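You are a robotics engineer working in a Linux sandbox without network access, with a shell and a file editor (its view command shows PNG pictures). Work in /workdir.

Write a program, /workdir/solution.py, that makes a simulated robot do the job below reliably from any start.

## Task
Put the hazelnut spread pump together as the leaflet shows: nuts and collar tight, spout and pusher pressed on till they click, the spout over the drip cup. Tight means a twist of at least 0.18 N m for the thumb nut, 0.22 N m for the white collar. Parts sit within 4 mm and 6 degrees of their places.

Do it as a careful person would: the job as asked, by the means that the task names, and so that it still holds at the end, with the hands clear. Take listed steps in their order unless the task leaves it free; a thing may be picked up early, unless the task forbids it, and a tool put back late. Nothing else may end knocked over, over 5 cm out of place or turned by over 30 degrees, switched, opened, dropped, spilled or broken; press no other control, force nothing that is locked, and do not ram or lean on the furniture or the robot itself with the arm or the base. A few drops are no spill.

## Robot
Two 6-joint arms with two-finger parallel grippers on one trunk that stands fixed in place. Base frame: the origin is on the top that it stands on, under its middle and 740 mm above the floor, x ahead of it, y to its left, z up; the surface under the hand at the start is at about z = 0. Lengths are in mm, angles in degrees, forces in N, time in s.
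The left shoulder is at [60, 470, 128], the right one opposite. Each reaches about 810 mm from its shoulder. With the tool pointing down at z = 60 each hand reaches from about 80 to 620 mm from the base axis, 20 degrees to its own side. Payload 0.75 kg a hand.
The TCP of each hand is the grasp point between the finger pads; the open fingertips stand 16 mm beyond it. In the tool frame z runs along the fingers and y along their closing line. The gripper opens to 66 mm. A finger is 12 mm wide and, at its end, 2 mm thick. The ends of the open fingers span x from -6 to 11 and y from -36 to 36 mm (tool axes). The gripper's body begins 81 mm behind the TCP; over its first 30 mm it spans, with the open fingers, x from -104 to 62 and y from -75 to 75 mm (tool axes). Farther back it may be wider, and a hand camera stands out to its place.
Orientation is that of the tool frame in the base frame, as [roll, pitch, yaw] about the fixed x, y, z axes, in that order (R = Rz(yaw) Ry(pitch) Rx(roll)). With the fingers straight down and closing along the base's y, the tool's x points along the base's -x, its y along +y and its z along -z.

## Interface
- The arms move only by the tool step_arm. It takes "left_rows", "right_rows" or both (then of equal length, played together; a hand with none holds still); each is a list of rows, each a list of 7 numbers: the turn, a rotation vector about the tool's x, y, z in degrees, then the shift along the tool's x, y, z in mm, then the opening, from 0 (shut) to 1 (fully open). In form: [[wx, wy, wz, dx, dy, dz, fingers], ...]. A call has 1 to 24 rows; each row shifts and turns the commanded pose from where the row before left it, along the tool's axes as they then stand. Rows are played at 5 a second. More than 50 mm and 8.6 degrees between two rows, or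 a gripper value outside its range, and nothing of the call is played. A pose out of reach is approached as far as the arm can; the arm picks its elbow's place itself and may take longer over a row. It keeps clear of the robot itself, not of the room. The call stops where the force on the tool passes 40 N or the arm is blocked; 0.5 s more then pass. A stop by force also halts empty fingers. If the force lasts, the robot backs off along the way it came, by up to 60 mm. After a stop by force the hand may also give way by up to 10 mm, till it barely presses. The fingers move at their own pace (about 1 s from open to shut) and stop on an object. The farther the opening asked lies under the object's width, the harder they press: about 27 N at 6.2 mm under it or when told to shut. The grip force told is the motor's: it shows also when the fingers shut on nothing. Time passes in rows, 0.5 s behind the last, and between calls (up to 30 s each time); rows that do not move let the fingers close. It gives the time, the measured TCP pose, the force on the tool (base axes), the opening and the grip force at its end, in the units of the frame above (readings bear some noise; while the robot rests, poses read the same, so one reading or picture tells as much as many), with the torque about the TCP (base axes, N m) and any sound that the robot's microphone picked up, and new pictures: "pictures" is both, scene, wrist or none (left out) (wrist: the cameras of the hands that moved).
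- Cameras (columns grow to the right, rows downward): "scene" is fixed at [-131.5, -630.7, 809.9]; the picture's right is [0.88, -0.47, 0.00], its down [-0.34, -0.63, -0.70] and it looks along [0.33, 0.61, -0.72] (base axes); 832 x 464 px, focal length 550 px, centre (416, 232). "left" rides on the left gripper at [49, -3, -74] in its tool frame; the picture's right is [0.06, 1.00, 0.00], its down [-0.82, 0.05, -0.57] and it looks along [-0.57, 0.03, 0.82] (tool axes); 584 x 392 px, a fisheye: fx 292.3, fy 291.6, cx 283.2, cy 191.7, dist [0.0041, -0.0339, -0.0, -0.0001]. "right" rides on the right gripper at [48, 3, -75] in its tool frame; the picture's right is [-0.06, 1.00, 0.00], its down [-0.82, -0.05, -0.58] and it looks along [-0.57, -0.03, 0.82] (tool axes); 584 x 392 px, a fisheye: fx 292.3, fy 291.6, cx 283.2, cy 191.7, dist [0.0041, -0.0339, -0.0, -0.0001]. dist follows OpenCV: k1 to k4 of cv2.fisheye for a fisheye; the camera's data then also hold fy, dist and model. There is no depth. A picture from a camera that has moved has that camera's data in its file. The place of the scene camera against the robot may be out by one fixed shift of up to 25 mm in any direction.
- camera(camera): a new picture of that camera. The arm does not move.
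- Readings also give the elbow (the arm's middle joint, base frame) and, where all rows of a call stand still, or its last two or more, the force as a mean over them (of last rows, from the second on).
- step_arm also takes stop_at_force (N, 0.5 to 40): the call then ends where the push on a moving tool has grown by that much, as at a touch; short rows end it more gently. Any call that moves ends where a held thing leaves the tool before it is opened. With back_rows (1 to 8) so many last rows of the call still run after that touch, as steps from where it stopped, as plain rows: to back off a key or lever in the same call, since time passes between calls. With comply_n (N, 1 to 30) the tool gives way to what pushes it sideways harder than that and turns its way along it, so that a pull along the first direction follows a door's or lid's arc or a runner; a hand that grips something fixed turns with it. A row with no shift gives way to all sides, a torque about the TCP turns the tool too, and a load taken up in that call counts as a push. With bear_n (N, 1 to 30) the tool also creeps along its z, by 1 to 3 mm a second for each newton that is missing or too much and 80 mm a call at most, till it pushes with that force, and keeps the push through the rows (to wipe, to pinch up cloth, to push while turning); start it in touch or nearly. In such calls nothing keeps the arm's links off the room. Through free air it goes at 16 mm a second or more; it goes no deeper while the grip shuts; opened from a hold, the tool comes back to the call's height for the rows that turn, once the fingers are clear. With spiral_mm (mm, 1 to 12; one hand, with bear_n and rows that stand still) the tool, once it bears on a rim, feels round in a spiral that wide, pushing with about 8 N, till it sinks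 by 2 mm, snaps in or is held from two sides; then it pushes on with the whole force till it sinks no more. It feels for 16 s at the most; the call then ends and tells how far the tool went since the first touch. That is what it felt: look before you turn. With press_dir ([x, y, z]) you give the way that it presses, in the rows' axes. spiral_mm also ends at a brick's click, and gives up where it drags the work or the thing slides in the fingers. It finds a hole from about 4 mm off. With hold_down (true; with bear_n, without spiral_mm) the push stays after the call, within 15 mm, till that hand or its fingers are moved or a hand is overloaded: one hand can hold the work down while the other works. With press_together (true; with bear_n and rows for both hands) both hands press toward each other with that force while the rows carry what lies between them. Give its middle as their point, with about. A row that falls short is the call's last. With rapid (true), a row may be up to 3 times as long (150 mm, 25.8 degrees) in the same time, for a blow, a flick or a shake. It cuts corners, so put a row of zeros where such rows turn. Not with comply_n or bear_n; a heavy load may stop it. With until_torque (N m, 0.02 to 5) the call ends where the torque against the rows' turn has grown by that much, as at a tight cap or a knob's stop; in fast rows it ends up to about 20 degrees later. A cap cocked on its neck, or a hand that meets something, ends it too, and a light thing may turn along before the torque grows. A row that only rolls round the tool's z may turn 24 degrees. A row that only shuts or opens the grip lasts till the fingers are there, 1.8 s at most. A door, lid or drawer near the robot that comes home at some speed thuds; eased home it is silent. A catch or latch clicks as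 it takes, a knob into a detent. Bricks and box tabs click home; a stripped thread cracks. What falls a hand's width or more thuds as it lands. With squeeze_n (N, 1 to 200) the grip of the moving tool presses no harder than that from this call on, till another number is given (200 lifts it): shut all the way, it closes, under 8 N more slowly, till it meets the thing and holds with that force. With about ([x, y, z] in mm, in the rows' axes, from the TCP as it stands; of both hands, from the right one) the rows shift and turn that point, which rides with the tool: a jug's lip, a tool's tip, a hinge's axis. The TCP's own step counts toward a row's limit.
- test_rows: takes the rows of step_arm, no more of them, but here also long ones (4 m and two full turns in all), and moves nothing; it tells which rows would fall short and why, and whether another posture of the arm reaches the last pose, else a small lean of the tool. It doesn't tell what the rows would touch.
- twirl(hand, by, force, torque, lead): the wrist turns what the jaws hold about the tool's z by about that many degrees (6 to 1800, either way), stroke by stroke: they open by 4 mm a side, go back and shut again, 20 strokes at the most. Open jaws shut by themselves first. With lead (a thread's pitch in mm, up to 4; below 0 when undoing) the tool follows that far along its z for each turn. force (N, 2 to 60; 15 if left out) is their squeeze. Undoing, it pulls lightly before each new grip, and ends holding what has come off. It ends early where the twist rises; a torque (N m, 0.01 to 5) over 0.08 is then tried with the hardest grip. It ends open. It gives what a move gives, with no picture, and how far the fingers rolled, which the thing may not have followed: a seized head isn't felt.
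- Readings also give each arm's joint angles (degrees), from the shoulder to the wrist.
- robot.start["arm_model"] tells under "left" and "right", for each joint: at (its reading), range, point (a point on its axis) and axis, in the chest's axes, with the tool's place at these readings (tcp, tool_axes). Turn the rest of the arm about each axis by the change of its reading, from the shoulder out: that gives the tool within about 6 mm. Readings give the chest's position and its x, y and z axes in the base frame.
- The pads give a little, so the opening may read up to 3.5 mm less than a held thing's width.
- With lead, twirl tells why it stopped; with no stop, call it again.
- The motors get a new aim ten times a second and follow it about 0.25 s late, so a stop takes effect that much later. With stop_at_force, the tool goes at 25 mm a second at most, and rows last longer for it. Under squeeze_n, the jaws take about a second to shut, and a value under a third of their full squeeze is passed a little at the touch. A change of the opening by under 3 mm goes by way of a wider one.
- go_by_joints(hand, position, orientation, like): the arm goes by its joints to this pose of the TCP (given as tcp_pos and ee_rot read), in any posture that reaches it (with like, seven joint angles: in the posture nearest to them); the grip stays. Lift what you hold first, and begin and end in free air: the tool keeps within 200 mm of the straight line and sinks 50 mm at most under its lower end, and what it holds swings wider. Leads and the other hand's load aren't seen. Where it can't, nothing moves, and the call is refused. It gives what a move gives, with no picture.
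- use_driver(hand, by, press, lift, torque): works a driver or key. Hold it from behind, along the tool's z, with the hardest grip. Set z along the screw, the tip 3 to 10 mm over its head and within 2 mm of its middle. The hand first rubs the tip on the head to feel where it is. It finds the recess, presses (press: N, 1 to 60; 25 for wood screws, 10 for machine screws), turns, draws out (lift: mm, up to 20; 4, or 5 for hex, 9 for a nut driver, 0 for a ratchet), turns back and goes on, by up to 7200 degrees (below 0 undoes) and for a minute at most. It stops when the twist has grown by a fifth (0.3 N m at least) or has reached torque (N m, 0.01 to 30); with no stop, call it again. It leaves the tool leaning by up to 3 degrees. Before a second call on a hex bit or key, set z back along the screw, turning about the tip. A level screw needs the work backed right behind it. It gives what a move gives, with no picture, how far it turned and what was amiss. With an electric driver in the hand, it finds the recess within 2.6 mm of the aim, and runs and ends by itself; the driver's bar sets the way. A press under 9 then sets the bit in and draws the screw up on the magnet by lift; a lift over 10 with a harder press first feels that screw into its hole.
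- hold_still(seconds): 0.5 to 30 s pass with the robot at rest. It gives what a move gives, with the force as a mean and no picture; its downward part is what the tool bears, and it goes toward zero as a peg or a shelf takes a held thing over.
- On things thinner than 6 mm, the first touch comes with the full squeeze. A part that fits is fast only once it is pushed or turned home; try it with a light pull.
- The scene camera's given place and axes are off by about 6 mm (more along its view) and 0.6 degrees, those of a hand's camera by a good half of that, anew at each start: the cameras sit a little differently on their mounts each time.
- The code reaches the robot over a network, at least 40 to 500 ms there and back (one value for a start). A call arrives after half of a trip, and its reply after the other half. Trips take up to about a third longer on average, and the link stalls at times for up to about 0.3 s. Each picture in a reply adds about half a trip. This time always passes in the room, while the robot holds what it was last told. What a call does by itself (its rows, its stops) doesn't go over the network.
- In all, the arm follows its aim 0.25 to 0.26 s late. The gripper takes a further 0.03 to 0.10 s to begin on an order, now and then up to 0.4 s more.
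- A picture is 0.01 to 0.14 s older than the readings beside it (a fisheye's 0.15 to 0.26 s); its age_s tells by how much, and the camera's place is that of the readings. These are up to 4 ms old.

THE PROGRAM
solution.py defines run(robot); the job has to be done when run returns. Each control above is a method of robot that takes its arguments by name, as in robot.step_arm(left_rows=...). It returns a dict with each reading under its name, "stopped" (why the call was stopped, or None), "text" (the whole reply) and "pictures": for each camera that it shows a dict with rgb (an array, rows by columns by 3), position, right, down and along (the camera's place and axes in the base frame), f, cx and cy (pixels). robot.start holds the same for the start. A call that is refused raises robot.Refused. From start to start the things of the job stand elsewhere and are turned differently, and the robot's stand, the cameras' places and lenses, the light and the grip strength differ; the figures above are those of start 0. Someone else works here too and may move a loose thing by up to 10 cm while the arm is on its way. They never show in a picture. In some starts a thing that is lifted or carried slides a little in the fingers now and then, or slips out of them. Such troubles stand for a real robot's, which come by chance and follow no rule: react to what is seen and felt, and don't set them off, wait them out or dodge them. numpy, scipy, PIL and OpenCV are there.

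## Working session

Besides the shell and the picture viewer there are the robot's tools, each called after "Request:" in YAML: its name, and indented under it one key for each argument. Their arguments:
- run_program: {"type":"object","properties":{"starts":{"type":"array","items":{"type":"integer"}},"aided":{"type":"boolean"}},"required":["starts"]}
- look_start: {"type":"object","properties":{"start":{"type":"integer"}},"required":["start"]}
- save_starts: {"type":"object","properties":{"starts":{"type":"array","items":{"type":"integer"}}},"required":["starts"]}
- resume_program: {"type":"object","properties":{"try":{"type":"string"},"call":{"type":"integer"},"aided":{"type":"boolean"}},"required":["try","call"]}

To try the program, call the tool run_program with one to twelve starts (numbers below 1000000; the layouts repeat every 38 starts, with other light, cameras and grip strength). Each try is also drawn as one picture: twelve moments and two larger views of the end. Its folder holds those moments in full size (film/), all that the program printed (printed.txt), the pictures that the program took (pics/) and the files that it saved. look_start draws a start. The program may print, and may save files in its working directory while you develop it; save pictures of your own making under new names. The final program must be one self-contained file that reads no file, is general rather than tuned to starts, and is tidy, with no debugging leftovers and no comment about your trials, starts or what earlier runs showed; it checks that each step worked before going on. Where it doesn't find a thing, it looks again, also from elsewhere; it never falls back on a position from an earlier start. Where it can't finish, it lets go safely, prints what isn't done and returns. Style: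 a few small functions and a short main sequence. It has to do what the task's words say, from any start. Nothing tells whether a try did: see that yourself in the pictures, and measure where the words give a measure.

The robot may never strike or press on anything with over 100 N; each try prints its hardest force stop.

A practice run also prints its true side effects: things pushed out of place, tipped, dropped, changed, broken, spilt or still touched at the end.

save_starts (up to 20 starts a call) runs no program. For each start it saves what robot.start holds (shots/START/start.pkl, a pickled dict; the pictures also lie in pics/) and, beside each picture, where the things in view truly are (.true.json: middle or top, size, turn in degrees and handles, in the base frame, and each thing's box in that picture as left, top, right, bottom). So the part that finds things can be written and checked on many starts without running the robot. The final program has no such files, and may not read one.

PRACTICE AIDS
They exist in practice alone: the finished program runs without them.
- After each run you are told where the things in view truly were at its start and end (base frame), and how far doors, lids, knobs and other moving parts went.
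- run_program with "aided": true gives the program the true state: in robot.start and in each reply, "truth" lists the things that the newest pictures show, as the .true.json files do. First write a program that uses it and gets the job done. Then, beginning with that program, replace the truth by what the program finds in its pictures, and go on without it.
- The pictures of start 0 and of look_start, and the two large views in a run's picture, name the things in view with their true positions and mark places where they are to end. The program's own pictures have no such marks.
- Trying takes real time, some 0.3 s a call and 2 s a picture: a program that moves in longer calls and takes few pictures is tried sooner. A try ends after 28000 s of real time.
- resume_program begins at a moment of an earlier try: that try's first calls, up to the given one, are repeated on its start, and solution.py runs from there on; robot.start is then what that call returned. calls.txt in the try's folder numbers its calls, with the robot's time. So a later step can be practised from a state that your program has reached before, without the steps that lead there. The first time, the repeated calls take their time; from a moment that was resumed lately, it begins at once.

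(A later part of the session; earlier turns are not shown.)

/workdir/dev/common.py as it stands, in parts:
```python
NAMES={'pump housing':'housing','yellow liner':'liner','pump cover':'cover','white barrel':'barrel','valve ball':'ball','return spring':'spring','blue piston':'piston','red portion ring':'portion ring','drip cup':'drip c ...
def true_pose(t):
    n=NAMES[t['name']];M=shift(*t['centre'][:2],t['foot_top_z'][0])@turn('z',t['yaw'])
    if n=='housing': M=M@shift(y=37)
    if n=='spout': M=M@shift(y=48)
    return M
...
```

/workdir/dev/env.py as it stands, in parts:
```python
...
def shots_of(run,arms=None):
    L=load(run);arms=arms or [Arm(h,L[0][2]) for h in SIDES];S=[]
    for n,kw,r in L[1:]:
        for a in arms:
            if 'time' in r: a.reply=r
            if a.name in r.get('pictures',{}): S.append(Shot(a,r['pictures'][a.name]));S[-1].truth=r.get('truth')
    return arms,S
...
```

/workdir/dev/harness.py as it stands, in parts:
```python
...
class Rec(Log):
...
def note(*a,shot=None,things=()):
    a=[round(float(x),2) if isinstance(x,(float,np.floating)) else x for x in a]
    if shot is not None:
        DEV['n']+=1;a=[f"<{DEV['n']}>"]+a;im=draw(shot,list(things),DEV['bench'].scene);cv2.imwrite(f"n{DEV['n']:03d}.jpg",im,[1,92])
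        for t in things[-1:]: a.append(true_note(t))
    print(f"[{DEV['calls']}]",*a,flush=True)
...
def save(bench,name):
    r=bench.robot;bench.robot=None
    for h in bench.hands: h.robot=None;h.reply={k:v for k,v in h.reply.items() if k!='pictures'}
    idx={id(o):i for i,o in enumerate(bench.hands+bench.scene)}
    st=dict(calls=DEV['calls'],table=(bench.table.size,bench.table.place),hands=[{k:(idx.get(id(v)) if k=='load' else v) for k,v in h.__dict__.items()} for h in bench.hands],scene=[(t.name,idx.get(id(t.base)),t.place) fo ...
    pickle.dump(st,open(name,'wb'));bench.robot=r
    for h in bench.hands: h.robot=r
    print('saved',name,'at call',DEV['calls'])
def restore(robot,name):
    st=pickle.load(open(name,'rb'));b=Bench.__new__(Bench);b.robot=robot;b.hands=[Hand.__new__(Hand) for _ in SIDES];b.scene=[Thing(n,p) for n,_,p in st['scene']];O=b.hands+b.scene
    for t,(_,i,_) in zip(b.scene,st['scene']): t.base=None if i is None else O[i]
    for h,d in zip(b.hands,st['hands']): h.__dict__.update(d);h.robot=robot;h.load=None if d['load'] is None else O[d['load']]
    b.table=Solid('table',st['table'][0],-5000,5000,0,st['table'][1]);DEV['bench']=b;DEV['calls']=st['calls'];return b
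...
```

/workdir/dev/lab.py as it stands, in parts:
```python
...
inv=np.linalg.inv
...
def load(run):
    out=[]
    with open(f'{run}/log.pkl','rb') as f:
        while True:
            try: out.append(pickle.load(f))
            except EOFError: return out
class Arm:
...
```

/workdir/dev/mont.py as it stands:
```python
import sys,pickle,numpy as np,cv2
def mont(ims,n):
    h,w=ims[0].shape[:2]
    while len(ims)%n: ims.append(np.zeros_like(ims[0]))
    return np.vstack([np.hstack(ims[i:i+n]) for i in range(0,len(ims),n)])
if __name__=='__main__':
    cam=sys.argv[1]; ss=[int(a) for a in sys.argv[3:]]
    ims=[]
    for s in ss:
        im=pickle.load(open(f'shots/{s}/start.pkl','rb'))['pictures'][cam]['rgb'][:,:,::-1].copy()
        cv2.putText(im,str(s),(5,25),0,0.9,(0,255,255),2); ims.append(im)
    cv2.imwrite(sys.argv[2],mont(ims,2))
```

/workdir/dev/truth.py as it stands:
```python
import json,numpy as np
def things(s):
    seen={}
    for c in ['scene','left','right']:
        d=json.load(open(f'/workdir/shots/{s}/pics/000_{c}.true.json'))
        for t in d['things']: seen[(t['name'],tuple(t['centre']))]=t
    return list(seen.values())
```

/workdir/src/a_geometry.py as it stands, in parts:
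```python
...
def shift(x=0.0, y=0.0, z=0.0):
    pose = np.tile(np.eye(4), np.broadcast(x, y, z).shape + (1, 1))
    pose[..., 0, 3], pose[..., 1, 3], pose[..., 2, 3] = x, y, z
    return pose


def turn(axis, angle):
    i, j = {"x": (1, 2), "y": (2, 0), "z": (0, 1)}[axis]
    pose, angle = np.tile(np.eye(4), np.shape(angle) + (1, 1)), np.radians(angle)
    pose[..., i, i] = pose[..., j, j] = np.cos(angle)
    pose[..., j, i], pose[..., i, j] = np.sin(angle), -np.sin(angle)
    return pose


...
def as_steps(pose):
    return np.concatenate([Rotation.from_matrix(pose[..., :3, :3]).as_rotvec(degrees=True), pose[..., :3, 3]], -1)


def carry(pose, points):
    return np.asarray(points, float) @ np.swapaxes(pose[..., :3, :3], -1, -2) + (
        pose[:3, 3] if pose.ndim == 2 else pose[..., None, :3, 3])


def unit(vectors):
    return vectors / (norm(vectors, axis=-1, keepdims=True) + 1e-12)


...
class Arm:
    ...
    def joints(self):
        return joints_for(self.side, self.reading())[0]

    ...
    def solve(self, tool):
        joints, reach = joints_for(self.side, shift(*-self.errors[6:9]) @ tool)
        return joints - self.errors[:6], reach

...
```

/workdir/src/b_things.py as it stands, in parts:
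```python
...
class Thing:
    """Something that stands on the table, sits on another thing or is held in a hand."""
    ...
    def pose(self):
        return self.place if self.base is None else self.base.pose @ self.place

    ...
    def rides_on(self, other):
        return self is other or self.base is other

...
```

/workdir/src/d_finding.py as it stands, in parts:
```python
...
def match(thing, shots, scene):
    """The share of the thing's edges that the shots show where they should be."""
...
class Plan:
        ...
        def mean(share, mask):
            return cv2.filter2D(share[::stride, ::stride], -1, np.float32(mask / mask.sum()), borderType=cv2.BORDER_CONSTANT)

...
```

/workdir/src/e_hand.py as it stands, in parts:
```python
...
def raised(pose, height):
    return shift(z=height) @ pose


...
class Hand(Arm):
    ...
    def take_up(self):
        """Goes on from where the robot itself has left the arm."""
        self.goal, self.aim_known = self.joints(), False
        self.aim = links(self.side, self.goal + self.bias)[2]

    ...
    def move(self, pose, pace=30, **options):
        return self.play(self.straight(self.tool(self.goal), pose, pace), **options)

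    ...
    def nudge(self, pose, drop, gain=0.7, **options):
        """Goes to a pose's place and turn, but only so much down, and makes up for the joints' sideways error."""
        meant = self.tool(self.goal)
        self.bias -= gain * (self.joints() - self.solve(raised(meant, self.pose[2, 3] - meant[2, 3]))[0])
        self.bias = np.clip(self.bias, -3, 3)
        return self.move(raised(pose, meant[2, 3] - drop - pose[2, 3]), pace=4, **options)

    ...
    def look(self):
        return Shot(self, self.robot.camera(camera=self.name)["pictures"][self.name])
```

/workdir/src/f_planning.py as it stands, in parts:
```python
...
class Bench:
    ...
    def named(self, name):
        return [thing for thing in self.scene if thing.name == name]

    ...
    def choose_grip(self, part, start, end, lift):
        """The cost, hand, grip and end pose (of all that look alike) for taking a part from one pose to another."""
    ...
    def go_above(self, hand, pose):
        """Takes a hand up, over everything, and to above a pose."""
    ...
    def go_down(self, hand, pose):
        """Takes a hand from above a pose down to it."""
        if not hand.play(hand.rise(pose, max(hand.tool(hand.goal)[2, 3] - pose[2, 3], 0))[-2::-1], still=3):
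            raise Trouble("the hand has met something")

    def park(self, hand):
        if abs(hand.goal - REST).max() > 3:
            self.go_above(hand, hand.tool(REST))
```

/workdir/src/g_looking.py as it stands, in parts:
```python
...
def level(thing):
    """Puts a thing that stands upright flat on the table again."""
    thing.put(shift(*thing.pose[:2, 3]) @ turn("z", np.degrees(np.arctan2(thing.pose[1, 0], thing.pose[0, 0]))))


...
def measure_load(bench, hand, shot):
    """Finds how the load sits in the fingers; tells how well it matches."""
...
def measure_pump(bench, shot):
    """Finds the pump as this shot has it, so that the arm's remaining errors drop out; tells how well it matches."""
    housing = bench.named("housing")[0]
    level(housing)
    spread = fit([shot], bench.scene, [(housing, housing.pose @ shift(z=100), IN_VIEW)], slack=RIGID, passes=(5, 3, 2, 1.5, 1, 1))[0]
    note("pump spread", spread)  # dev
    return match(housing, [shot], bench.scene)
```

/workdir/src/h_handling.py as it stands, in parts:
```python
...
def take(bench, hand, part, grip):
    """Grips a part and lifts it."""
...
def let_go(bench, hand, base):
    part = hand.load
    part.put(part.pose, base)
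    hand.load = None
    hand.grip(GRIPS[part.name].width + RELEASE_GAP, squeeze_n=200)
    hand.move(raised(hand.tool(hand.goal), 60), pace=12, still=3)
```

View /workdir/start0/pics/000_scene.png

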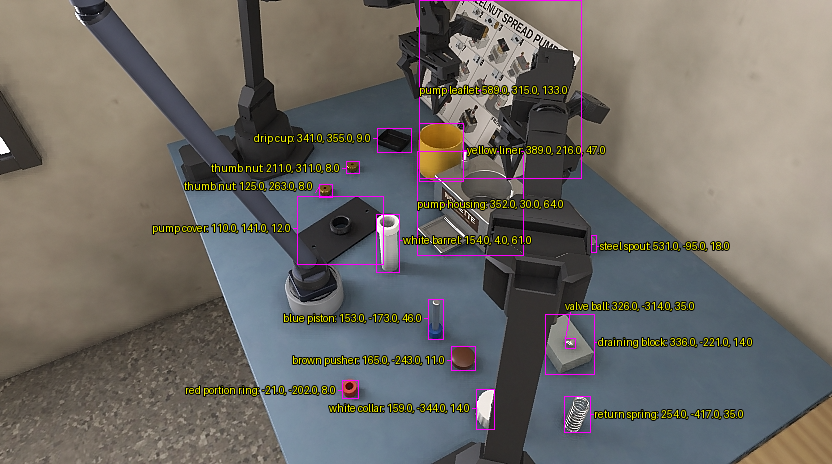

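```bash
cd /workdir; ls runs runs/018_start0 | head -80; cat runs/018_start0/printed.txt | cut -c1-260 | tail -70; cat dev/common.py dev/env.py; sed -n 1,94p dev/lab.py | head -50
```

```text
runs:
002_start1
004_start0
005_start0
006_start0
007_start0
008_start0
009_start0
010_start0
011_start0
012_start0
013_start0
014_start0
014_start1
014_start10
014_start19
014_start2
014_start27
014_start29
014_start3
014_start36
014_start37
014_start6
014_start8
015_start10
015_start2
015_start29
015_start3
015_start37
016_start0
016_start3
017_start0
018_start0

runs/018_start0:
calls.txt
cover.pkl
cup.pkl
film
film.png
liner.pkl
log.pkl
n001.jpg
n002.jpg
n003.jpg
n004.jpg
n005.jpg
n006.jpg
n007.jpg
n008.jpg
n009.jpg
n010.jpg
n011.jpg
n012.jpg
n013.jpg
n014.jpg
n015.jpg
n016.jpg
n017.jpg
n018.jpg
n019.jpg
n020.jpg
n021.jpg
n022.jpg
n023.jpg
n024.jpg
pics
printed.txt
solution.py
[59] load spread [0.4 0.1 2.6 2.2 0.2 0.4]
[59] <12> load 0.48 [-0.4 -0.1  0.3 -3.4  0.5  1.5] | mine-true [ 4.9 -4.1 -2.6] tilt 2.1/2
[59] go_above left 1 38.91
[62] load spread [0.4 0.1 2.6 2.2 0.2 0.4]
[62] pump spread [0.2 0.2 0.3 0.6 0.2 0.6]
[62] <13> over None [0.5 0.5] load [-0.2  0.2 -0.1 -0.1 -0.3  0.5] pump [-0.   0.  -0.1  0.2 -0.2  0.1] | rel: mine [ -1.1  -2.1 201.7] tilt 1.1 true [ -2.4  -2.6 203. ] tilt 1 yaw 142.0 z [156.0, 251.0]
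[64] load spread [0.4 0.1 2.6 2.2 0.2 0.4]
[64] pump spread [0.1 0.2 0.2 0.3 0.2 0.4]
[64] <14> over 25 [0.5 0.8] load [-0.1  0.  -0.  -0.1 -0.   0.4] pump [ 0.2  0.2 -0.6  0.4 -0.5 -0.5] | rel: mine [ -1.3  -3.4 138.4] tilt 2.7 true [ -1.6  -4.7 140. ] tilt 2 yaw 142.0 z [91.0, 188.0]
[71] settled 7 [ 0.3  0.8 -0.2]
[72] load spread [0.4 0.1 2.6 2.2 0.2 0.4]
[72] pump spread [0.1 0.2 0.2 0.5 0.2 0.4]
[72] <15> over 0 [0.5 0.5] load [-0.   0.1 -0.1 -0.  -0.1  0. ] pump [-0.   0.  -0.   0.  -0.7 -0.1] | rel: mine [ -1.3   0.7 138.9] tilt 0.2 true [ -1.2  -0.7 140. ] tilt 2 yaw 141.0 z [92.0, 189.0]
[86] settled 13 [ 1.1 -1.5  4.1]
[86]   lower 73.9 0.0 [ 0.9 -0.9] [1.5, -2.9, 3.0] 2.9
[87]   lower 68.6 -2.2 [0.4 0.2] [1.5, -3.1, 2.5] 2.9
[88]   lower 66.0 -1.8 [0.8 0.1] [1.5, -3.6, 3.4] 2.9
[89]   lower 61.9 -2.9 [0.2 0.6] [2.5, -4.5, 4.1] 2.9
[90]   lower 58.6 -3.2 [0.4 0.4] [-3.6, 3.1, -0.8] 2.9
[91]   lower 50.7 0.9 [0.6 0.2] [1.2, -2.6, 3.0] 2.9
[92]   lower 37.2 -0.6 [ 1.1 -0.4] [1.4, -2.1, 3.2] 2.9
[93]   lower 25.4 -0.4 [1.3 0.1] [2.0, -2.7, 2.3] 2.9
[94]   lower 13.7 -0.2 [ 1.4 -0.4] [1.2, -1.2, 3.7] 2.9
[95]   lower 2.7 -0.4 [ 1.5 -0.4] [1.0, -2.2, 3.7] 2.9
[96]   lower -0.3 -0.4 [ 1.4 -0.5] [2.0, -2.0, 8.0] 2.9
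[97]   lower -0.2 2.6 [ 1.7 -0.9] [0.1, 0.1, 10.6] 2.9
[98]   lower -0.2 5.6 [ 1.9 -1.2] [4.2, -5.6, 15.6] 2.9
[101] <16> left | rel: mine [ 1.   1.8 59.9] tilt 0.3 true [ 0.9  0.1 60. ] tilt 0 yaw 141.0 z [13.0, 106.0]
saved liner.pkl at call 101
[101] == cover 1.28 left (array([ 76.4,   1.7, 132. ,  11.4,  34.8, -39.6]), np.float64(299.0889240656678)) (array([ 56.3,  31.2,  64.2, -10.6,  73.3,  30.8]), np.float64(542.1481526955022)) lean 16.0 0.37
[101] go_above left 1 54.0
[104] <17> look None 0.56 [-0.8 -0.6 -0. ] | mine-true [ 2.7 -2.2 -0. ] tilt 0.0/0
[106] <18> look 45 0.45 [-0.4 -0.  -0. ] | mine-true [ 2.4 -2.2 -0. ] tilt 0.0/0
[109] settled 3 [-0.1  0.2  0.5]
[113] settled 4 [-0.4 -1.   0.6]
[114] <19> look 0 0.41 [ 0.3 -0.3 -0. ] | mine-true [ 2.7 -2.5 -0. ] tilt 0.0/0
[116] gap 43.4 [-0.2  0.2  0.5]
[118] load spread [0.2 0.2 0.1 0.1 0.1 0.2]
[118] <20> load 0.48 [-1.2 -0.9  0.6 -0.2  0.1  2.1] | mine-true [ 2.3 -3.9 -1.6] tilt 1.2/2
[118] go_above left 1 37.74
[121] load spread [0.1 0.1 0.1 0.1 0.1 0.2]
[121] pump spread [0.2 0.2 0.6 1.3 0.7 1.4]
[121] <21> over None [0.5 0.7] load [ 0.4  0.7 -1.1  0.1  0.9 -2.2] pump [-0.1  0.1  0.1  0.9 -1.5 -0.1] | rel: mine [ -8.5  -3.8 178.9] tilt 0.9 true [ -7.5  -3.  180. ] tilt 1 yaw 178.0 z [167.0, 193.0]
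[123] load spread [0.1 0.1 0.1 0.1 0.1 0.2]
[123] pump spread [0.2 0.2 0.7 1.3 0.9 1.4]
[123] <22> over 25 [0.5 0.7] load [0.1 0.  0.  0.  0.1 0.1] pump [ 0.   0.   0.  -0.2  0.1  0.2] | rel: mine [ -9.6   0.1 177.4] tilt 1.2 true [ -9.2   0.2 179. ] tilt 1 yaw -180.0 z [165.0, 193.0]
[127] settled 4 [0.9 0.3 1. ]
[128] load spread [0.2 0.1 0.1 0.1 0.1 0.2]
[128] pump spread [0.2 0.2 0.7 1.4 0.8 1.4]
[128] <23> over 0 [0.5 0.7] load [-0.1 -0.1 -0.   0.  -0.   0. ] pump [-0.  -0.   0.1  0.4 -0.5 -0.1] | rel: mine [  0.2   0.4 150.1] tilt 0.1 true [  1.    1.1 152. ] tilt 0 yaw 179.0 z [139.0, 164.0]
[134] settled 6 [ 0.7 -0.2 -2.5]
[134]   lower 20.0 0.0 [ 0.7 -0.2] [-0.1, -1.8, -1.9] 43.4
[135]   lower 19.0 2.0 [ 1.3 -1. ] [4.7, -8.9, 4.1] 43.4
[136]   lower 18.7 4.7 [ 1.7 -1.2] [6.5, -10.7, 7.7] 43.4
[137]   lower 18.6 7.6 [ 1.9 -1.5] [6.0, -9.8, 10.2] 43.4
[138]   lower 18.6 10.6 [ 2.4 -1.9] [5.4, -9.4, 10.9] 43.4
[141] <24> left | rel: mine [  1.9   2.  137.6] tilt 1.1 true [  1.4   5.1 129. ] tilt 11 yaw 177.0 z [99.0, 159.0]
saved cover.pkl at call 141
Traceback (most recent call last):
  File "solution.py", line 16, in run
    hand,part,tool=put(b,'thumb nut',shift(72,0,113),14);note('on',shot=hand.look(),things=[part]);save(b,'nut_on.pkl')
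                   ~~~^^^^^^^^^^^^^^^^^^^^^^^^^^^^^^^^^^
  File "solution.py", line 4, in put
    cost,hand,grip,at=b.choose_grip(part,part.pose,raised(H.pose@seat,end),entry-end+30);seat=raised(inv(H.pose)@at,-end)
                                                                                                     ~~~~~~~~~~~^~~
ValueError: matmul: Input operand 1 does not have enough dimensions (has 0, gufunc core with signature (n?,k),(k,m?)->(n?,m?) requires 1)
NAMES={'pump housing':'housing','yellow liner':'liner','pump cover':'cover','white barrel':'barrel','valve ball':'ball','return spring':'spring','blue piston':'piston','red portion ring':'portion ring','drip cup':'drip cup','thumb nut':'thumb nut','white collar':'collar','steel spout':'spout','brown pusher':'pusher','draining block':'block','pump leaflet':'leaflet'}
def true_pose(t):
    n=NAMES[t['name']];M=shift(*t['centre'][:2],t['foot_top_z'][0])@turn('z',t['yaw'])
    if n=='housing': M=M@shift(y=37)
    if n=='spout': M=M@shift(y=48)
    return M
def draw(shot,things,scene,z=2,crop=None):
    im=cv2.resize(shot.rgb[...,::-1],None,fx=z,fy=z,interpolation=cv2.INTER_CUBIC)
    if things:
        o,p,u,n,w=shot.outline(things,scene)
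        for a in np.round((u+.5)*z-.5).astype(int): cv2.circle(im,tuple(map(int,a)),1 if z>1 else 0,(0,255,0),-1)
    if crop is not None:
        c=(shot.pixels(carry(inv(shot.camera()),crop[0]))*z).astype(int);h=crop[1]//2
        im=np.pad(im,((h,h),(h,h),(0,0)));c=np.clip(c,0,np.array(im.shape[1::-1])-2*h);im=im[c[1]:c[1]+2*h,c[0]:c[0]+2*h]
    return im[::-1,::-1].copy()
import sys,glob,pickle,time,os
sys.path.insert(0,'/workdir/dev')
for f in sorted(glob.glob('/workdir/src/*.py')): exec(compile(open(f).read(),f,'exec'))
from lab import load
from mont import mont
from truth import things as truths
np.set_printoptions(precision=2,suppress=True,linewidth=200)
SURVEYS={s:f'/workdir/runs/014_start{s}' for s in (0,1,6,8,19,27,36)}|{s:f'/workdir/runs/015_start{s}' for s in (2,3,10,29,37)}
def shots_of(run,arms=None):
    L=load(run);arms=arms or [Arm(h,L[0][2]) for h in SIDES];S=[]
    for n,kw,r in L[1:]:
        for a in arms:
            if 'time' in r: a.reply=r
            if a.name in r.get('pictures',{}): S.append(Shot(a,r['pictures'][a.name]));S[-1].truth=r.get('truth')
    return arms,S
exec(open('/workdir/dev/common.py').read())
def note(*a,**k): pass
LOG=[]
def true_scene(s):
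    return [Thing(NAMES[t['name']],true_pose(t)) for t in truths(s) if t['name'] in NAMES and NAMES[t['name']] in SHAPES and t['tilt']<5]
def surveyed(s):
    arms,S=shots_of(SURVEYS[s])
    for a,(e,m) in zip(arms,pickle.load(open(SURVEYS[s]+'/cal.pkl','rb'))): a.errors,a.sighted=e,m
    for x in S: x.mask_fingers()
    for a in arms: a.table_tint=table_tint([x for x in S if x.arm is a])
    return arms,S
_t0=truths
def truths(s):
    if s not in SURVEYS: return _t0(s)
    f=SURVEYS[s]+'/truth.pkl'
    if not os.path.exists(f):
        T={(t['name'],tuple(t['centre'])):t for t in _t0(s)}
        for n,kw,r in load(SURVEYS[s]):
            for t in r.get('truth',[]):
                if not any(k[0]==t['name'] and norm(np.array(k[1])-t['centre'])<5 for k in T): T[(t['name'],tuple(t['centre']))]=t
        pickle.dump(list(T.values()),open(f,'wb'))
    return pickle.load(open(f,'rb'))
"""Scratch helpers for probes (not part of the final program)."""
import numpy as np, pickle, cv2, time
from scipy.spatial.transform import Rotation as Rot
SIDE={'left':1,'right':-1}
def rv(v): return cv2.Rodrigues(np.radians(np.asarray(v,float)))[0]
def rx(a): return rv([a,0,0])
def ry(a): return rv([0,a,0])
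def rz(a): return rv([0,0,a])
def rotvec(R): return np.degrees(Rot.from_matrix(R).as_rotvec())
def T(R=np.eye(3),p=(0,0,0)):
    M=np.eye(4);M[:3,:3]=R;M[:3,3]=p;return M
inv=np.linalg.inv
L1,L2,L3,BEND=305.94,300.,199.7,11.31
LIM=np.array([[-175,175],[-104,70],[2,178],[-175,175],[-105,126],[-175,175]],float)
def chain(h,q):
    s=SIDE[h];out=[]
    M=T(rz(-s*q[0]),(60,470*s,128));out.append(M)
    M=M@T(ry(q[1]));out.append(M)
    M=M@T(ry(q[2]),(60,0,300));out.append(M)
    M=M@T(rz(-s*q[3]));out.append(M)
    M=M@T(ry(q[4]),(0,0,L2));out.append(M)
    M=M@T(rz(-s*q[5]));out.append(M)
    out.append(M@T(p=(0,0,L3)))
    return out
def fk(h,q): return chain(h,q)[-1]
def ik(h,M):
    s=SIDE[h];w=M[:3,3]-L3*M[:3,2]-(60,470*s,128)
    r=np.hypot(w[0],w[1]);d=np.linalg.norm(w)
    if d>L1+L2-.01 or d<20: return None
    az=np.degrees(np.arctan2(w[1],w[0]))
    a=np.degrees(np.arctan2(r,w[2])-np.arccos((L1**2+d*d-L2**2)/(2*L1*d)))
    e=180-np.degrees(np.arccos((L1**2+L2**2-d*d)/(2*L1*L2)))
    q1,q2=a-BEND,e+BEND
    W=(rz(az)@ry(q1+q2)).T@M[:3,:3]
    return np.array([-s*az,q1,q2,-s*np.degrees(np.arctan2(W[1,2],W[0,2])),np.degrees(np.arccos(W[2,2])),-s*np.degrees(np.arctan2(W[2,1],-W[2,0]))])
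def ok(q): return q is not None and np.all(q>LIM[:,0]+1) and np.all(q<LIM[:,1]-1)
def tool(p,az,tilt,roll=0):
    """fingers lean by tilt toward azimuth az; camera behind."""
    return T(rz(az)@ry(180-tilt)@rz(roll),p)
def pose(r,h): return T(Rot.from_euler('xyz',r[h+'_ee_rot'],degrees=True).as_matrix(),r[h+'_tcp_pos'])
def joints(r,h): return np.delete(np.array(r[h+'_joint angles']),2)
def campose(p): 
    R=np.array([p['right'],p['down'],p['along']]).T
    u,_,v=np.linalg.svd(R)
    return T(u@v,p['position'])
class Log:
    def __init__(s,robot): s.robot=robot;s.start=robot.start;s.Refused=robot.Refused;s.f=open('log.pkl','wb');pickle.dump(('start',{},robot.start),s.f)
    def __getattr__(s,n):
        def f(**kw):
            r=getattr(s.robot,n)(**kw);pickle.dump((n,kw,r),s.f);s.f.flush();return r
```

```bash
cd /workdir; cat > solution.py <<'EOF'
exec(open('/workdir/dev/harness.py').read())
exec(open('/workdir/dev/probe.py').read())
def run(robot):
    robot=Rec(robot);b=restore(robot,'/workdir/runs/018_start0/liner.pkl')
    for h in b.hands: h.reply=robot.start if 'time' in robot.start else h.reply
    hand,part,seat=pick(b,'cover',shift(0,0,107),20)
    H=b.named('housing')[0]
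    tool=H.pose@seat@inv(part.place)
    back=shift(*(np.r_[unit(tool[:2,0]),0]*75))
    b.go_above(hand,back@raised(tool,55));b.go_down(hand,back@raised(tool,55))
    for k in range(2):
        stood,shot=H.pose,hand.look();m=measure_load(b,hand,shot),measure_pump(b,shot)
        note('offset',np.round(m,2),as_steps(inv(stood@seat)@H.pose@seat),shot=shot,things=[t for t in b.scene if t.rides_on(H)]+[part])
        if k==0: hand.move(back@back@raised(tool,55),still=3)
    tool=H.pose@seat@inv(part.place)
    hand.move(raised(tool,55),still=3)
    save(b,'cover_over.pkl')
    tips=carry(part.place,[(72,0,0),(-72,0,0)])
    creep(hand,tool,tips,20)
    save(b,'cover_touch.pkl')
EOF
cat > dev/probe.py <<'EOF'
def pick(b,name,seat,entry,end=0,k=0,only=None):
    part=b.named(name)[k];H=b.named('housing')[0]
    cost,hand,grip,at=b.choose_grip(part,part.pose,raised(H.pose@seat,end),entry-end+30);seat=raised(inv(H.pose)@at,-end)
    note('==',name,cost,hand.name,hand.solve(part.pose@grip),hand.solve(at@grip),'lean',np.degrees(np.arcsin(-grip[2,0])))
    for h in b.hands:
        if h is not hand: b.park(h)
    take(b,hand,part,grip);return hand,part,seat
def state(hand,tool,tips,tag=''):
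    note(tag,'h',round(carry(hand.pose,tips)[:,2].mean()-carry(tool,tips)[:,2].mean(),1),'lag',round(hand.pose[2,3]-hand.tool(hand.goal)[2,3],1),(carry(hand.pose,tips)-carry(tool,tips))[:,:2].ravel(),'rot',as_steps(inv(tool)@hand.pose)[:3],'F',hand.reply[hand.name+'_ft_force'],'q',np.round(hand.joints()-hand.goal,2).tolist(),hand.gap())
def creep(hand,tool,tips,entry,end=0):
    state(hand,tool,tips);base=None
    for k in range(40):
        h=hand.pose[2,3]-tool[2,3];lag=hand.pose[2,3]-hand.tool(hand.goal)[2,3]
        if h>entry+2.5: base=lag
        touch=base is not None and lag-base>1.5
        if touch and lag-base>5 or h<end-2: break
        hand.nudge(tool,max(min(0.4*(h-entry-3),8),1.5) if h>entry-4 else 5,gain=0 if k==0 or touch or h<entry else 0.6);state(hand,tool,tips)
def spiral(hand,tool,tips,n=8,w=3,rows=2):
    hand.reply=hand.robot.step_arm(**{hand.name+'_rows':[[0,0,0,0,0,0,hand.opening/WIDEST]]*rows},bear_n=n,spiral_mm=w,press_dir=(-hand.pose[2,:3]).tolist())
    print(hand.reply['text'][:700]);hand.take_up();state(hand,tool,tips,'spiral')
def done(b,hand,part):
    let_go(b,hand,b.named('housing')[0]);note('left',shot=hand.look(),things=[part])
def resume(robot,f):
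    robot=Rec(robot);b=restore(robot,'/workdir/runs/'+f)
    for h in b.hands: h.reply=robot.start if 'time' in robot.start else h.reply
    return b
EOF
sed -n 95,104p runs/018_start0/calls.txt | cut -c1-150
```

```text
95 128.1 s step_arm
96 129.2 s step_arm
97 130.4 s step_arm
98 131.6 s step_arm
99 132.5 s step_arm
100 134.9 s step_arm
101 134.9 s camera
102 137.3 s step_arm
103 140.5 s step_arm
104 140.5 s camera
```

Request:
resume_program:
  try: "018_start0"
  call: 101
  aided: true

```text
start 0: the program ran to its end; ended at 185 s after 35 calls; force stops 0; side effects: sp cover is still touched; picture: runs/019_start0/film.png
truly, at the start (base frame, mm): pump housing middle [352.0, 30.0, 64.0], turned -84.0 degrees; yellow liner middle [389.0, 216.0, 47.0], turned 101.0 degrees; pump cover middle [110.0, 141.0, 12.0], turned 17.0 degrees; white barrel middle [154.0, 4.0, 61.0], turned -124.0 degrees; valve ball middle [326.0, -314.0, 35.0], turned -96.0 degrees; return spring middle [254.0, -417.0, 35.0], turned 163.0 degrees; blue piston middle [153.0, -173.0, 46.0], turned 83.0 degrees; red portion ring middle [-21.0, -202.0, 8.0], turned -115.0 degrees; drip cup middle [341.0, 355.0, 9.0], turned 121.0 degrees; thumb nut middle [211.0, 311.0, 8.0], turned -92.0 degrees; thumb nut middle [125.0, 263.0, 8.0], turned -43.0 degrees; white collar middle [159.0, -344.0, 14.0], turned 118.0 degrees; steel spout middle [531.0, -95.0, 18.0], turned 166.0 degrees; brown pusher middle [165.0, -243.0, 11.0], turned -156.0 degrees; draining block middle [336.0, -221.0, 14.0], turned -96.0 degrees; pump leaflet middle [589.0, 315.0, 133.0], turned -90.0 degrees
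truly, at the end (base frame, mm): pump housing middle [352.0, 30.0, 64.0], turned -84.0 degrees; yellow liner middle [389.0, 33.0, 60.0], turned 58.0 degrees; pump cover middle [390.0, 34.0, 139.0], turned 94.0 degrees; white barrel middle [154.0, 4.0, 61.0], turned -124.0 degrees; valve ball middle [326.0, -314.0, 35.0], turned -96.0 degrees; return spring middle [254.0, -417.0, 35.0], turned 163.0 degrees; blue piston middle [153.0, -173.0, 46.0], turned 83.0 degrees; red portion ring middle [-21.0, -202.0, 8.0], turned -115.0 degrees; drip cup middle [288.0, 25.0, 16.0], turned 96.0 degrees; thumb nut middle [211.0, 311.0, 8.0], turned -92.0 degrees; thumb nut middle [125.0, 263.0, 8.0], turned -43.0 degrees; white collar middle [159.0, -344.0, 14.0], turned 118.0 degrees; steel spout middle [531.0, -95.0, 18.0], turned 166.0 degrees; brown pusher middle [165.0, -243.0, 11.0], turned -156.0 degrees; draining block middle [336.0, -221.0, 14.0], turned -96.0 degrees; pump leaflet middle [589.0, 315.0, 133.0], turned -90.0 degrees
settled 3 [-0.3 -0.3 -0.5]
[113] <3> look 0 0.41 [ 0.1 -0.5 -0. ] | mine-true [ 2.7 -2.6 -0. ] tilt 0.0/0
[115] gap 43.4 [-0.4 -0.5  0.4]
[117] load spread [0.2 0.2 0.1 0.1 0.1 0.2]
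[117] <4> load 0.47 [-1.3 -1.   0.5 -0.7  0.1  1.9] | mine-true [ 2.6 -2.9 -2.1] tilt 1.2/2
[117] go_above left 1 38.44
[121] load spread [0.1 0.1 0.1 0.1 0.1 0.2]
[121] pump spread [0.2 0.2 0.8 1.9 3.  1.5]
[121] <5> offset [0.5 0. ] [-0.1  0.1 -0.2  1.   0.1 -0. ] | rel: mine [-41.1 -69.1 176.6] tilt 0.9 true [-41.7 -69.8 178. ] tilt 1 yaw 179.0 z [164.0, 191.0]
[123] load spread [0.2 0.1 0.1 0.1 0.1 0.2]
[123] pump spread [0.2 0.2 0.5 0.5 1.  0.6]
[123] <6> offset [0.5 0.5] [-0.   0.   0.2  0.8 -1.2 -0.2] | mine-true [ 3.3 -3.3 -1.5] tilt 1.8/2
saved cover_over.pkl at call 124
[124]  h 56.6 lag 1.6 [-4.8  3.8 -4.6  3.9] rot [-0.7  0.9  0.1] F [-9.6, 13.2, -7.2] q [0.25, -0.32, 0.07, -0.15, 1.41, 0.12] 43.4
[125]  h 52.5 lag 5.5 [-3.   3.1 -2.8  3.2] rot [-0.6  0.6  0.1] F [2.4, -3.7, 3.9] q [0.15, -0.14, -0.94, -0.17, 1.91, -0.03] 43.4
[126]  h 41.8 lag 2.8 [-1.1  0.9 -1.4  0.9] rot [-0.1  0.2  0.2] F [4.0, -5.6, 4.5] q [0.04, -0.08, -0.44, 0.04, 0.78, -0.18] 43.4
[127]  h 33.5 lag 2.1 [-0.4  1.3 -0.6  1.3] rot [-0.1  0.3  0.1] F [3.6, -5.3, 3.1] q [-0.07, 0.02, -0.49, 0.11, 0.8, -0.25] 43.4
[128]  h 27.7 lag 0.4 [-0.6  1.5  0.1  1.6] rot [-0.3  0.3 -0.2] F [4.0, -6.3, 2.7] q [-0.02, 0.0, -0.13, -0.1, 0.49, 0.21] 43.4
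[129]  h 26.5 lag 1.2 [-0.5  0.5  0.1  0.5] rot [ 0.   0.2 -0.2] F [3.8, -6.5, 3.2] q [-0.06, -0.0, -0.25, 0.12, 0.37, 0.13] 43.4
[130]  h 25.0 lag 1.1 [-0.   0.1  0.6  0.2] rot [ 0.  -0.  -0.3] F [3.4, -5.8, 3.3] q [-0.04, -0.03, -0.14, 0.02, 0.12, 0.2] 43.4
[131]  h 22.0 lag -0.3 [0.1 0.3 0.3 0.3] rot [-0.  -0.  -0.1] F [5.8, -8.4, 3.9] q [-0.02, -0.05, 0.16, -0.05, -0.13, 0.09] 43.4
[132]  h 22.0 lag 1.1 [0.2 0.1 0.2 0.1] rot [-0. -0.  0.] F [6.3, -9.0, 6.7] q [-0.02, -0.03, -0.14, -0.02, 0.13, -0.04] 43.4
[133]  h 22.0 lag 2.6 [ 0.6 -0.2  0.7 -0.2] rot [ 0.  -0.3 -0. ] F [5.5, -7.4, 8.1] q [0.02, -0.18, -0.13, -0.17, 0.01, 0.03] 43.4
[134]  h 21.9 lag 4.0 [ 0.8 -0.3  0.8 -0.3] rot [ 0.1 -0.5 -0. ] F [5.5, -8.1, 10.3] q [0.02, -0.34, -0.1, -0.18, -0.08, 0.03] 43.4
[135]  h 21.9 lag 5.5 [ 0.9 -0.4  0.8 -0.4] rot [ 0.2 -0.6 -0. ] F [5.9, -9.0, 9.8] q [0.0, -0.46, -0.16, -0.13, -0.04, -0.01] 43.4
[136]  h 22.0 lag 7.1 [ 1.3 -0.4  1.  -0.4] rot [ 0.2 -0.7  0.1] F [5.6, -7.3, 11.1] q [-0.01, -0.52, -0.35, -0.15, 0.1, -0.14] 43.4
saved cover_touch.pkl at call 136
```

```bash
cd /workdir/dev; OMP_NUM_THREADS=1 python3 -c "
import cv2,numpy as np
a=[cv2.imread(f'/workdir/runs/019_start0/n00{k}.jpg') for k in (5,6)]
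cv2.imwrite('/tmp/a.png',cv2.resize(np.hstack(a),None,fx=.8,fy=.8,interpolation=cv2.INTER_AREA))"
```

```text
(no output)
```

View /tmp/a.png

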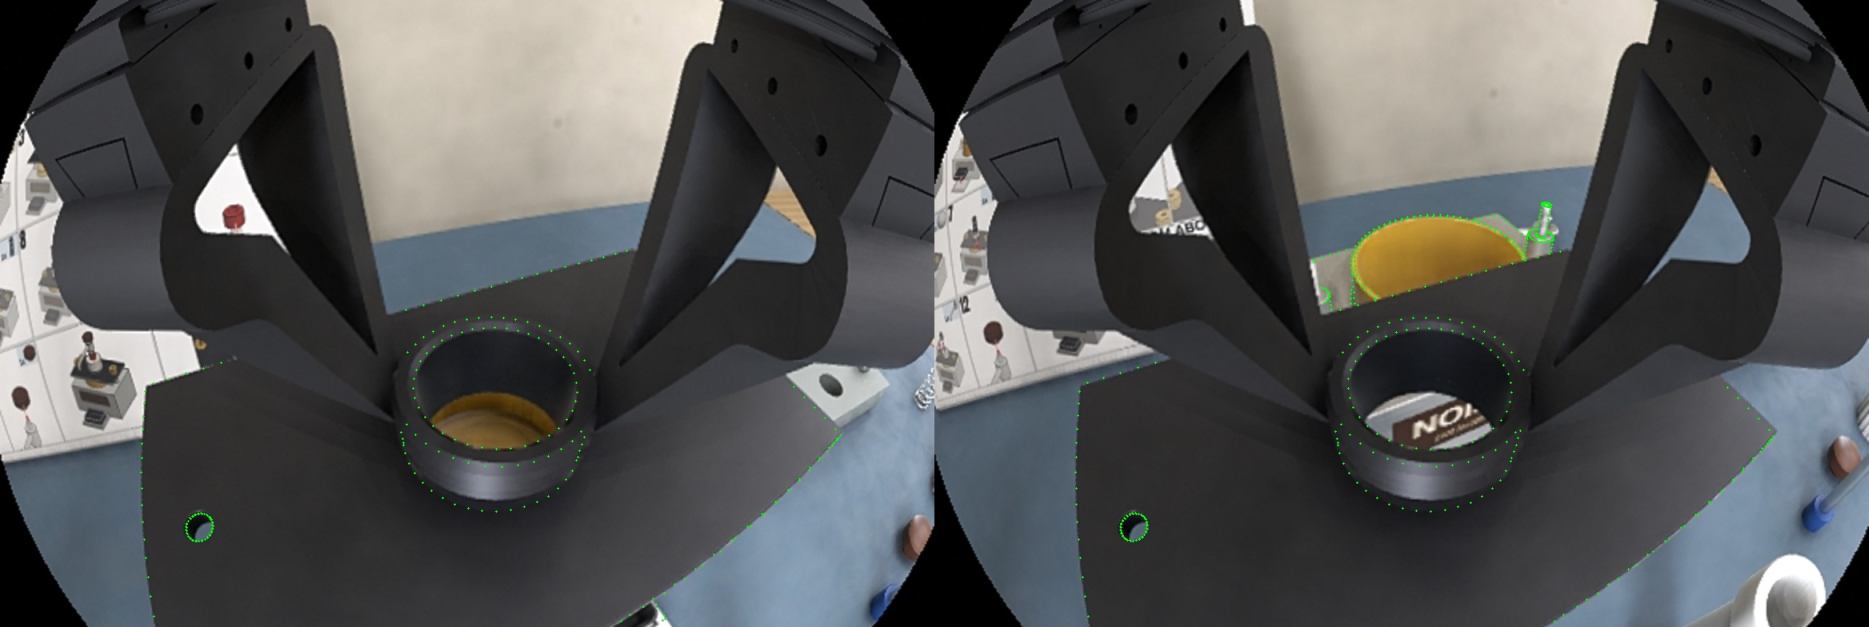

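```bash
cd /workdir/dev; cat > t_yaw.py <<'EOF'
from env import *
import pickle
st=pickle.load(open('/workdir/runs/018_start0/cup.pkl','rb'))
def arms_from(st,start):
    A=[Arm(h,start) for h in SIDES]
    for a,d in zip(A,st['hands']): a.errors,a.sighted,a.table_tint=d['errors'],d['sighted'],d['table_tint']
    return A
scene0={n:p for n,i,p in st['scene']}
yaw=lambda P:np.degrees(np.arctan2(P[1,0],P[0,0]))
for run in ('017_start0','016_start0','018_start0'):
    L=load('/workdir/runs/'+run);A=arms_from(st,L[0][2]);_,S=shots_of('/workdir/runs/'+run,A)
    print(run,len(S))
    for k,s in enumerate(S):
        out=[]
        for n in ('housing','cover'):
            T=[t for t in s.truth or [] if NAMES.get(t['name'])==n]
            if not T or (n=='cover' and T[0]['foot_top_z'][0]>2): continue
            t=Thing(n,scene0[n].copy());level(t)
            sc=[t]+[Thing(NAMES[x['name']],true_pose(x)) for x in s.truth if NAMES.get(x['name']) in('liner','cover','leaflet') and NAMES[x['name']]!=n]
            try: sp=fit([s],sc,[(t,t.pose@shift(z=50),(.25,.25,3,5,5,2))],slack=RIGID,passes=(5,3,2,1.5,1,1))[0]
            except Exception as e: continue
            m=match(t,[s],sc)
            if sp[2]<.5 and m>.35: out.append(f"{n} yaw {yaw(t.pose):.2f} ({T[0]['yaw']}) +-{sp[2]:.2f} m {m:.2f} pos {t.pose[:3,3]}")
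        if out: print(k,s.arm.name,np.round(s.joints).astype(int),*out,sep=' | ')
EOF
OMP_NUM_THREADS=1 python3 t_yaw.py
```

```text
017_start0 26
0 | left | [ 15 -25  95   5 120 -45] | housing yaw -85.05 (-84.0) +-0.26 m 0.58 pos [390.86  28.44  -0.33] | cover yaw 16.70 (17.0) +-0.40 m 0.57 pos [114.12 140.39   0.35]
1 | left | [ 20  -5  75 -10  91 -90] | housing yaw -84.96 (-84.0) +-0.22 m 0.67 pos [390.55  28.66  -0.18]
2 | left | [  25    5   66  -20  119 -109] | housing yaw -85.43 (-84.0) +-0.43 m 0.55 pos [391.06  29.69   0.62] | cover yaw 16.69 (17.0) +-0.38 m 0.65 pos [114.   140.32  -0.56]
3 | left | [  45   -8   80  -15  100 -110] | housing yaw -85.00 (-84.0) +-0.22 m 0.61 pos [390.49  28.98  -0.54] | cover yaw 17.08 (17.0) +-0.29 m 0.62 pos [113.67 139.21  -0.63]
4 | left | [  65    5   71  -30   95 -110] | housing yaw -84.81 (-84.0) +-0.13 m 0.63 pos [390.49  28.81  -0.59] | cover yaw 16.87 (17.0) +-0.28 m 0.58 pos [113.77 138.36  -0.26]
5 | left | [ 72  -9  80 -20 110 -55] | housing yaw -84.93 (-84.0) +-0.21 m 0.60 pos [390.54  28.53  -0.18] | cover yaw 16.56 (17.0) +-0.31 m 0.54 pos [112.62 138.7   -0.7 ]
6 | left | [ 80 -19  90   0 115  20] | housing yaw -84.92 (-84.0) +-0.24 m 0.61 pos [390.23  29.37  -0.09] | cover yaw 16.76 (17.0) +-0.25 m 0.61 pos [112.69 139.46  -0.15]
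7 | left | [ 50   5  65  20 115  39] | housing yaw -84.91 (-84.0) +-0.14 m 0.63 pos [390.83  29.04  -0.65] | cover yaw 16.94 (17.0) +-0.36 m 0.49 pos [116.98 140.05  -0.02]
8 | left | [ 15  11  59  30 120  60] | housing yaw -84.92 (-84.0) +-0.18 m 0.66 pos [391.13  28.42  -1.07]
9 | left | [ 29  -9  85  25 115  25] | housing yaw -85.06 (-84.0) +-0.20 m 0.60 pos [390.79  28.27  -1.  ] | cover yaw 16.75 (17.0) +-0.30 m 0.56 pos [113.38 139.84   0.84]
10 | left | [ 40 -19  90   0 110 -45] | housing yaw -84.98 (-84.0) +-0.19 m 0.59 pos [391.27  28.25  -0.25] | cover yaw 16.71 (17.0) +-0.35 m 0.55 pos [114.09 139.53   0.56]
11 | left | [ 20 -10  80   5 120 -45] | housing yaw -84.97 (-84.0) +-0.23 m 0.63 pos [390.59  28.09  -0.55] | cover yaw 16.68 (17.0) +-0.38 m 0.59 pos [113.84 140.15   0.43]
12 | left | [ 15 -19  90  -5 115 -20] | cover yaw 16.74 (17.0) +-0.33 m 0.64 pos [114.   139.87   0.36]
13 | right | [ 15 -25  95   5 120 -45] | housing yaw -84.58 (-84.0) +-0.30 m 0.51 pos [390.25  30.83  -0.27]
14 | right | [ 19  -5  76 -10  90 -90] | housing yaw -84.84 (-84.0) +-0.29 m 0.54 pos [390.39  30.31   0.98]
15 | right | [  25    5   66  -20  120 -110] | housing yaw -84.64 (-84.0) +-0.49 m 0.54 pos [389.58  31.4    0.89]
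16 | right | [  45   -8   79  -15  101 -110] | housing yaw -84.64 (-84.0) +-0.36 m 0.57 pos [390.05  31.83   0.62]
17 | right | [  65    5   70  -30   95 -110] | housing yaw -84.76 (-84.0) +-0.17 m 0.59 pos [390.1   32.02  -0.62]
18 | right | [ 72  -8  80 -20 110 -55] | housing yaw -84.53 (-84.0) +-0.27 m 0.51 pos [390.81  32.22   0.28] | cover yaw 16.43 (17.0) +-0.47 m 0.54 pos [113.71 140.73  -1.  ]
19 | right | [ 80 -19  90   0 115  20] | housing yaw -84.74 (-84.0) +-0.28 m 0.54 pos [391.52  32.56   0.23]
20 | right | [ 51   5  66  20 115  40] | housing yaw -84.56 (-84.0) +-0.20 m 0.58 pos [390.06  32.04   0.26] | cover yaw 16.63 (17.0) +-0.39 m 0.59 pos [112.76 140.32  -0.8 ]
21 | right | [ 15  10  61  30 120  60] | housing yaw -84.75 (-84.0) +-0.23 m 0.57 pos [390.14  31.28   0.98]
22 | right | [ 30  -8  84  25 115  26] | housing yaw -84.37 (-84.0) +-0.35 m 0.53 pos [390.17  32.12   0.75]
23 | right | [ 40 -18  90   0 110 -45] | housing yaw -84.51 (-84.0) +-0.24 m 0.52 pos [390.51  31.74  -0.09]
24 | right | [ 20 -10  80   5 120 -45] | housing yaw -84.18 (-84.0) +-0.26 m 0.52 pos [389.9   31.58   0.46]
016_start0 0
018_start0 24
0 | left | [ 23 -15 115   3  76 -41] | cover yaw 16.81 (17.0) +-0.22 m 0.73 pos [113.32 137.94  -1.61]
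4 | left | [ 65  23  67   1  86 -24] | housing yaw -84.67 (-84.0) +-0.24 m 0.37 pos [390.89  29.19   0.85]
5 | left | [ 65  27  84   0  62 -23] | housing yaw -84.53 (-84.0) +-0.18 m 0.46 pos [390.83  29.58   0.36]
6 | left | [ 65  28  86   0  59 -23] | housing yaw -84.40 (-84.0) +-0.15 m 0.59 pos [390.96  29.69   0.36]
7 | left | [ 65  28  80   0  68 -22] | housing yaw -84.76 (-84.0) +-0.13 m 0.59 pos [389.73  29.09   2.01]
8 | left | [ 43   7  93   0  76 -20] | housing yaw -85.00 (-84.0) +-0.14 m 0.56 pos [391.31  28.53  -0.08]
9 | left | [ 43   7 101   0  67 -20] | housing yaw -84.97 (-84.0) +-0.16 m 0.55 pos [391.29  28.69   0.04]
10 | left | [ 43  10 105   1  60 -20] | housing yaw -84.73 (-84.0) +-0.22 m 0.56 pos [392.28  26.6    0.06]
11 | left | [ 43   8 100   1  69 -20] | housing yaw -85.00 (-84.0) +-0.19 m 0.56 pos [390.82  29.03   0.57] | cover yaw 16.64 (17.0) +-0.42 m 0.74 pos [113.52 138.67   0.24]
12 | left | [ 55  34  37   4 107 -45] | housing yaw -84.48 (-84.0) +-0.30 m 0.41 pos [390.86  29.39   0.37] | cover yaw 16.81 (17.0) +-0.46 m 0.60 pos [113.19 138.8   -0.49]
13 | left | [ 55  31  53   3  95 -46] | housing yaw -84.93 (-84.0) +-0.27 m 0.60 pos [390.92  29.19   0.19] | cover yaw 16.72 (17.0) +-0.35 m 0.60 pos [113.73 139.21  -0.48]
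14 | left | [ 54  29  58   4  90 -47] | housing yaw -84.85 (-84.0) +-0.25 m 0.60 pos [390.51  28.92   0.15] | cover yaw 16.69 (17.0) +-0.34 m 0.59 pos [113.39 138.7   -0.24]
15 | left | [ 54  31  63   4  85 -48] | housing yaw -84.77 (-84.0) +-0.12 m 0.69 pos [390.67  29.1    0.45] | cover yaw 16.54 (17.0) +-0.27 m 0.60 pos [112.68 138.31  -0.64]
16 | left | [ 76 -12 113   6  68 -32] | housing yaw -84.79 (-84.0) +-0.24 m 0.58 pos [390.14  30.08   0.95] | cover yaw 16.81 (17.0) +-0.20 m 0.56 pos [112.5  138.4   -0.68]
17 | left | [ 76  -4 127   9  45 -36] | cover yaw 16.95 (17.0) +-0.12 m 0.49 pos [112.38 138.41  -0.64]
18 | left | [ 77   2 132  11  35 -39] | cover yaw 17.30 (17.0) +-0.10 m 0.43 pos [112.93 137.83  -1.07]
```

```bash
cd /workdir; cat > solution.py <<'EOF'
exec(open('/workdir/dev/harness.py').read())
exec(open('/workdir/dev/probe.py').read())
def run(robot):
    b=resume(robot,'019_start0/cover_touch.pkl');hand=b.hands[0];part=hand.load;H=b.named('housing')[0]
    seat=shift(0,0,107)@turn('z',180)
    tool=H.pose@seat@inv(part.place);tips=carry(part.place,[(72,0,0),(-72,0,0)])
    state(hand,tool,tips)
    before=part.place;shot=hand.look();m=measure_load(b,hand,shot);note('load',m,as_steps(inv(before)@part.place),shot=shot,things=[part])
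    R=b.hands[1]
    c=H.pose[:3,3]+(0,0,120);d=unit((c-R.shoulder)*(1,1,0));az=np.degrees(np.arctan2(d[1],d[0]))
    view=shift(*(c-d*190+(0,0,40)))@turn('z',az)@turn('y',180-35)
    note(R.solve(view));b.go_above(R,view);b.go_down(R,view);note('side',shot=R.look(),things=[H,part])
    spiral(hand,tool,tips,8,3)
    note('side',shot=R.look(),things=[H,part])
    before=part.place;shot=hand.look();m=measure_load(b,hand,shot);note('load',m,as_steps(inv(before)@part.place),shot=shot,things=[part])
    save(b,'spiral.pkl')
EOF
```

```text
(no output)
```

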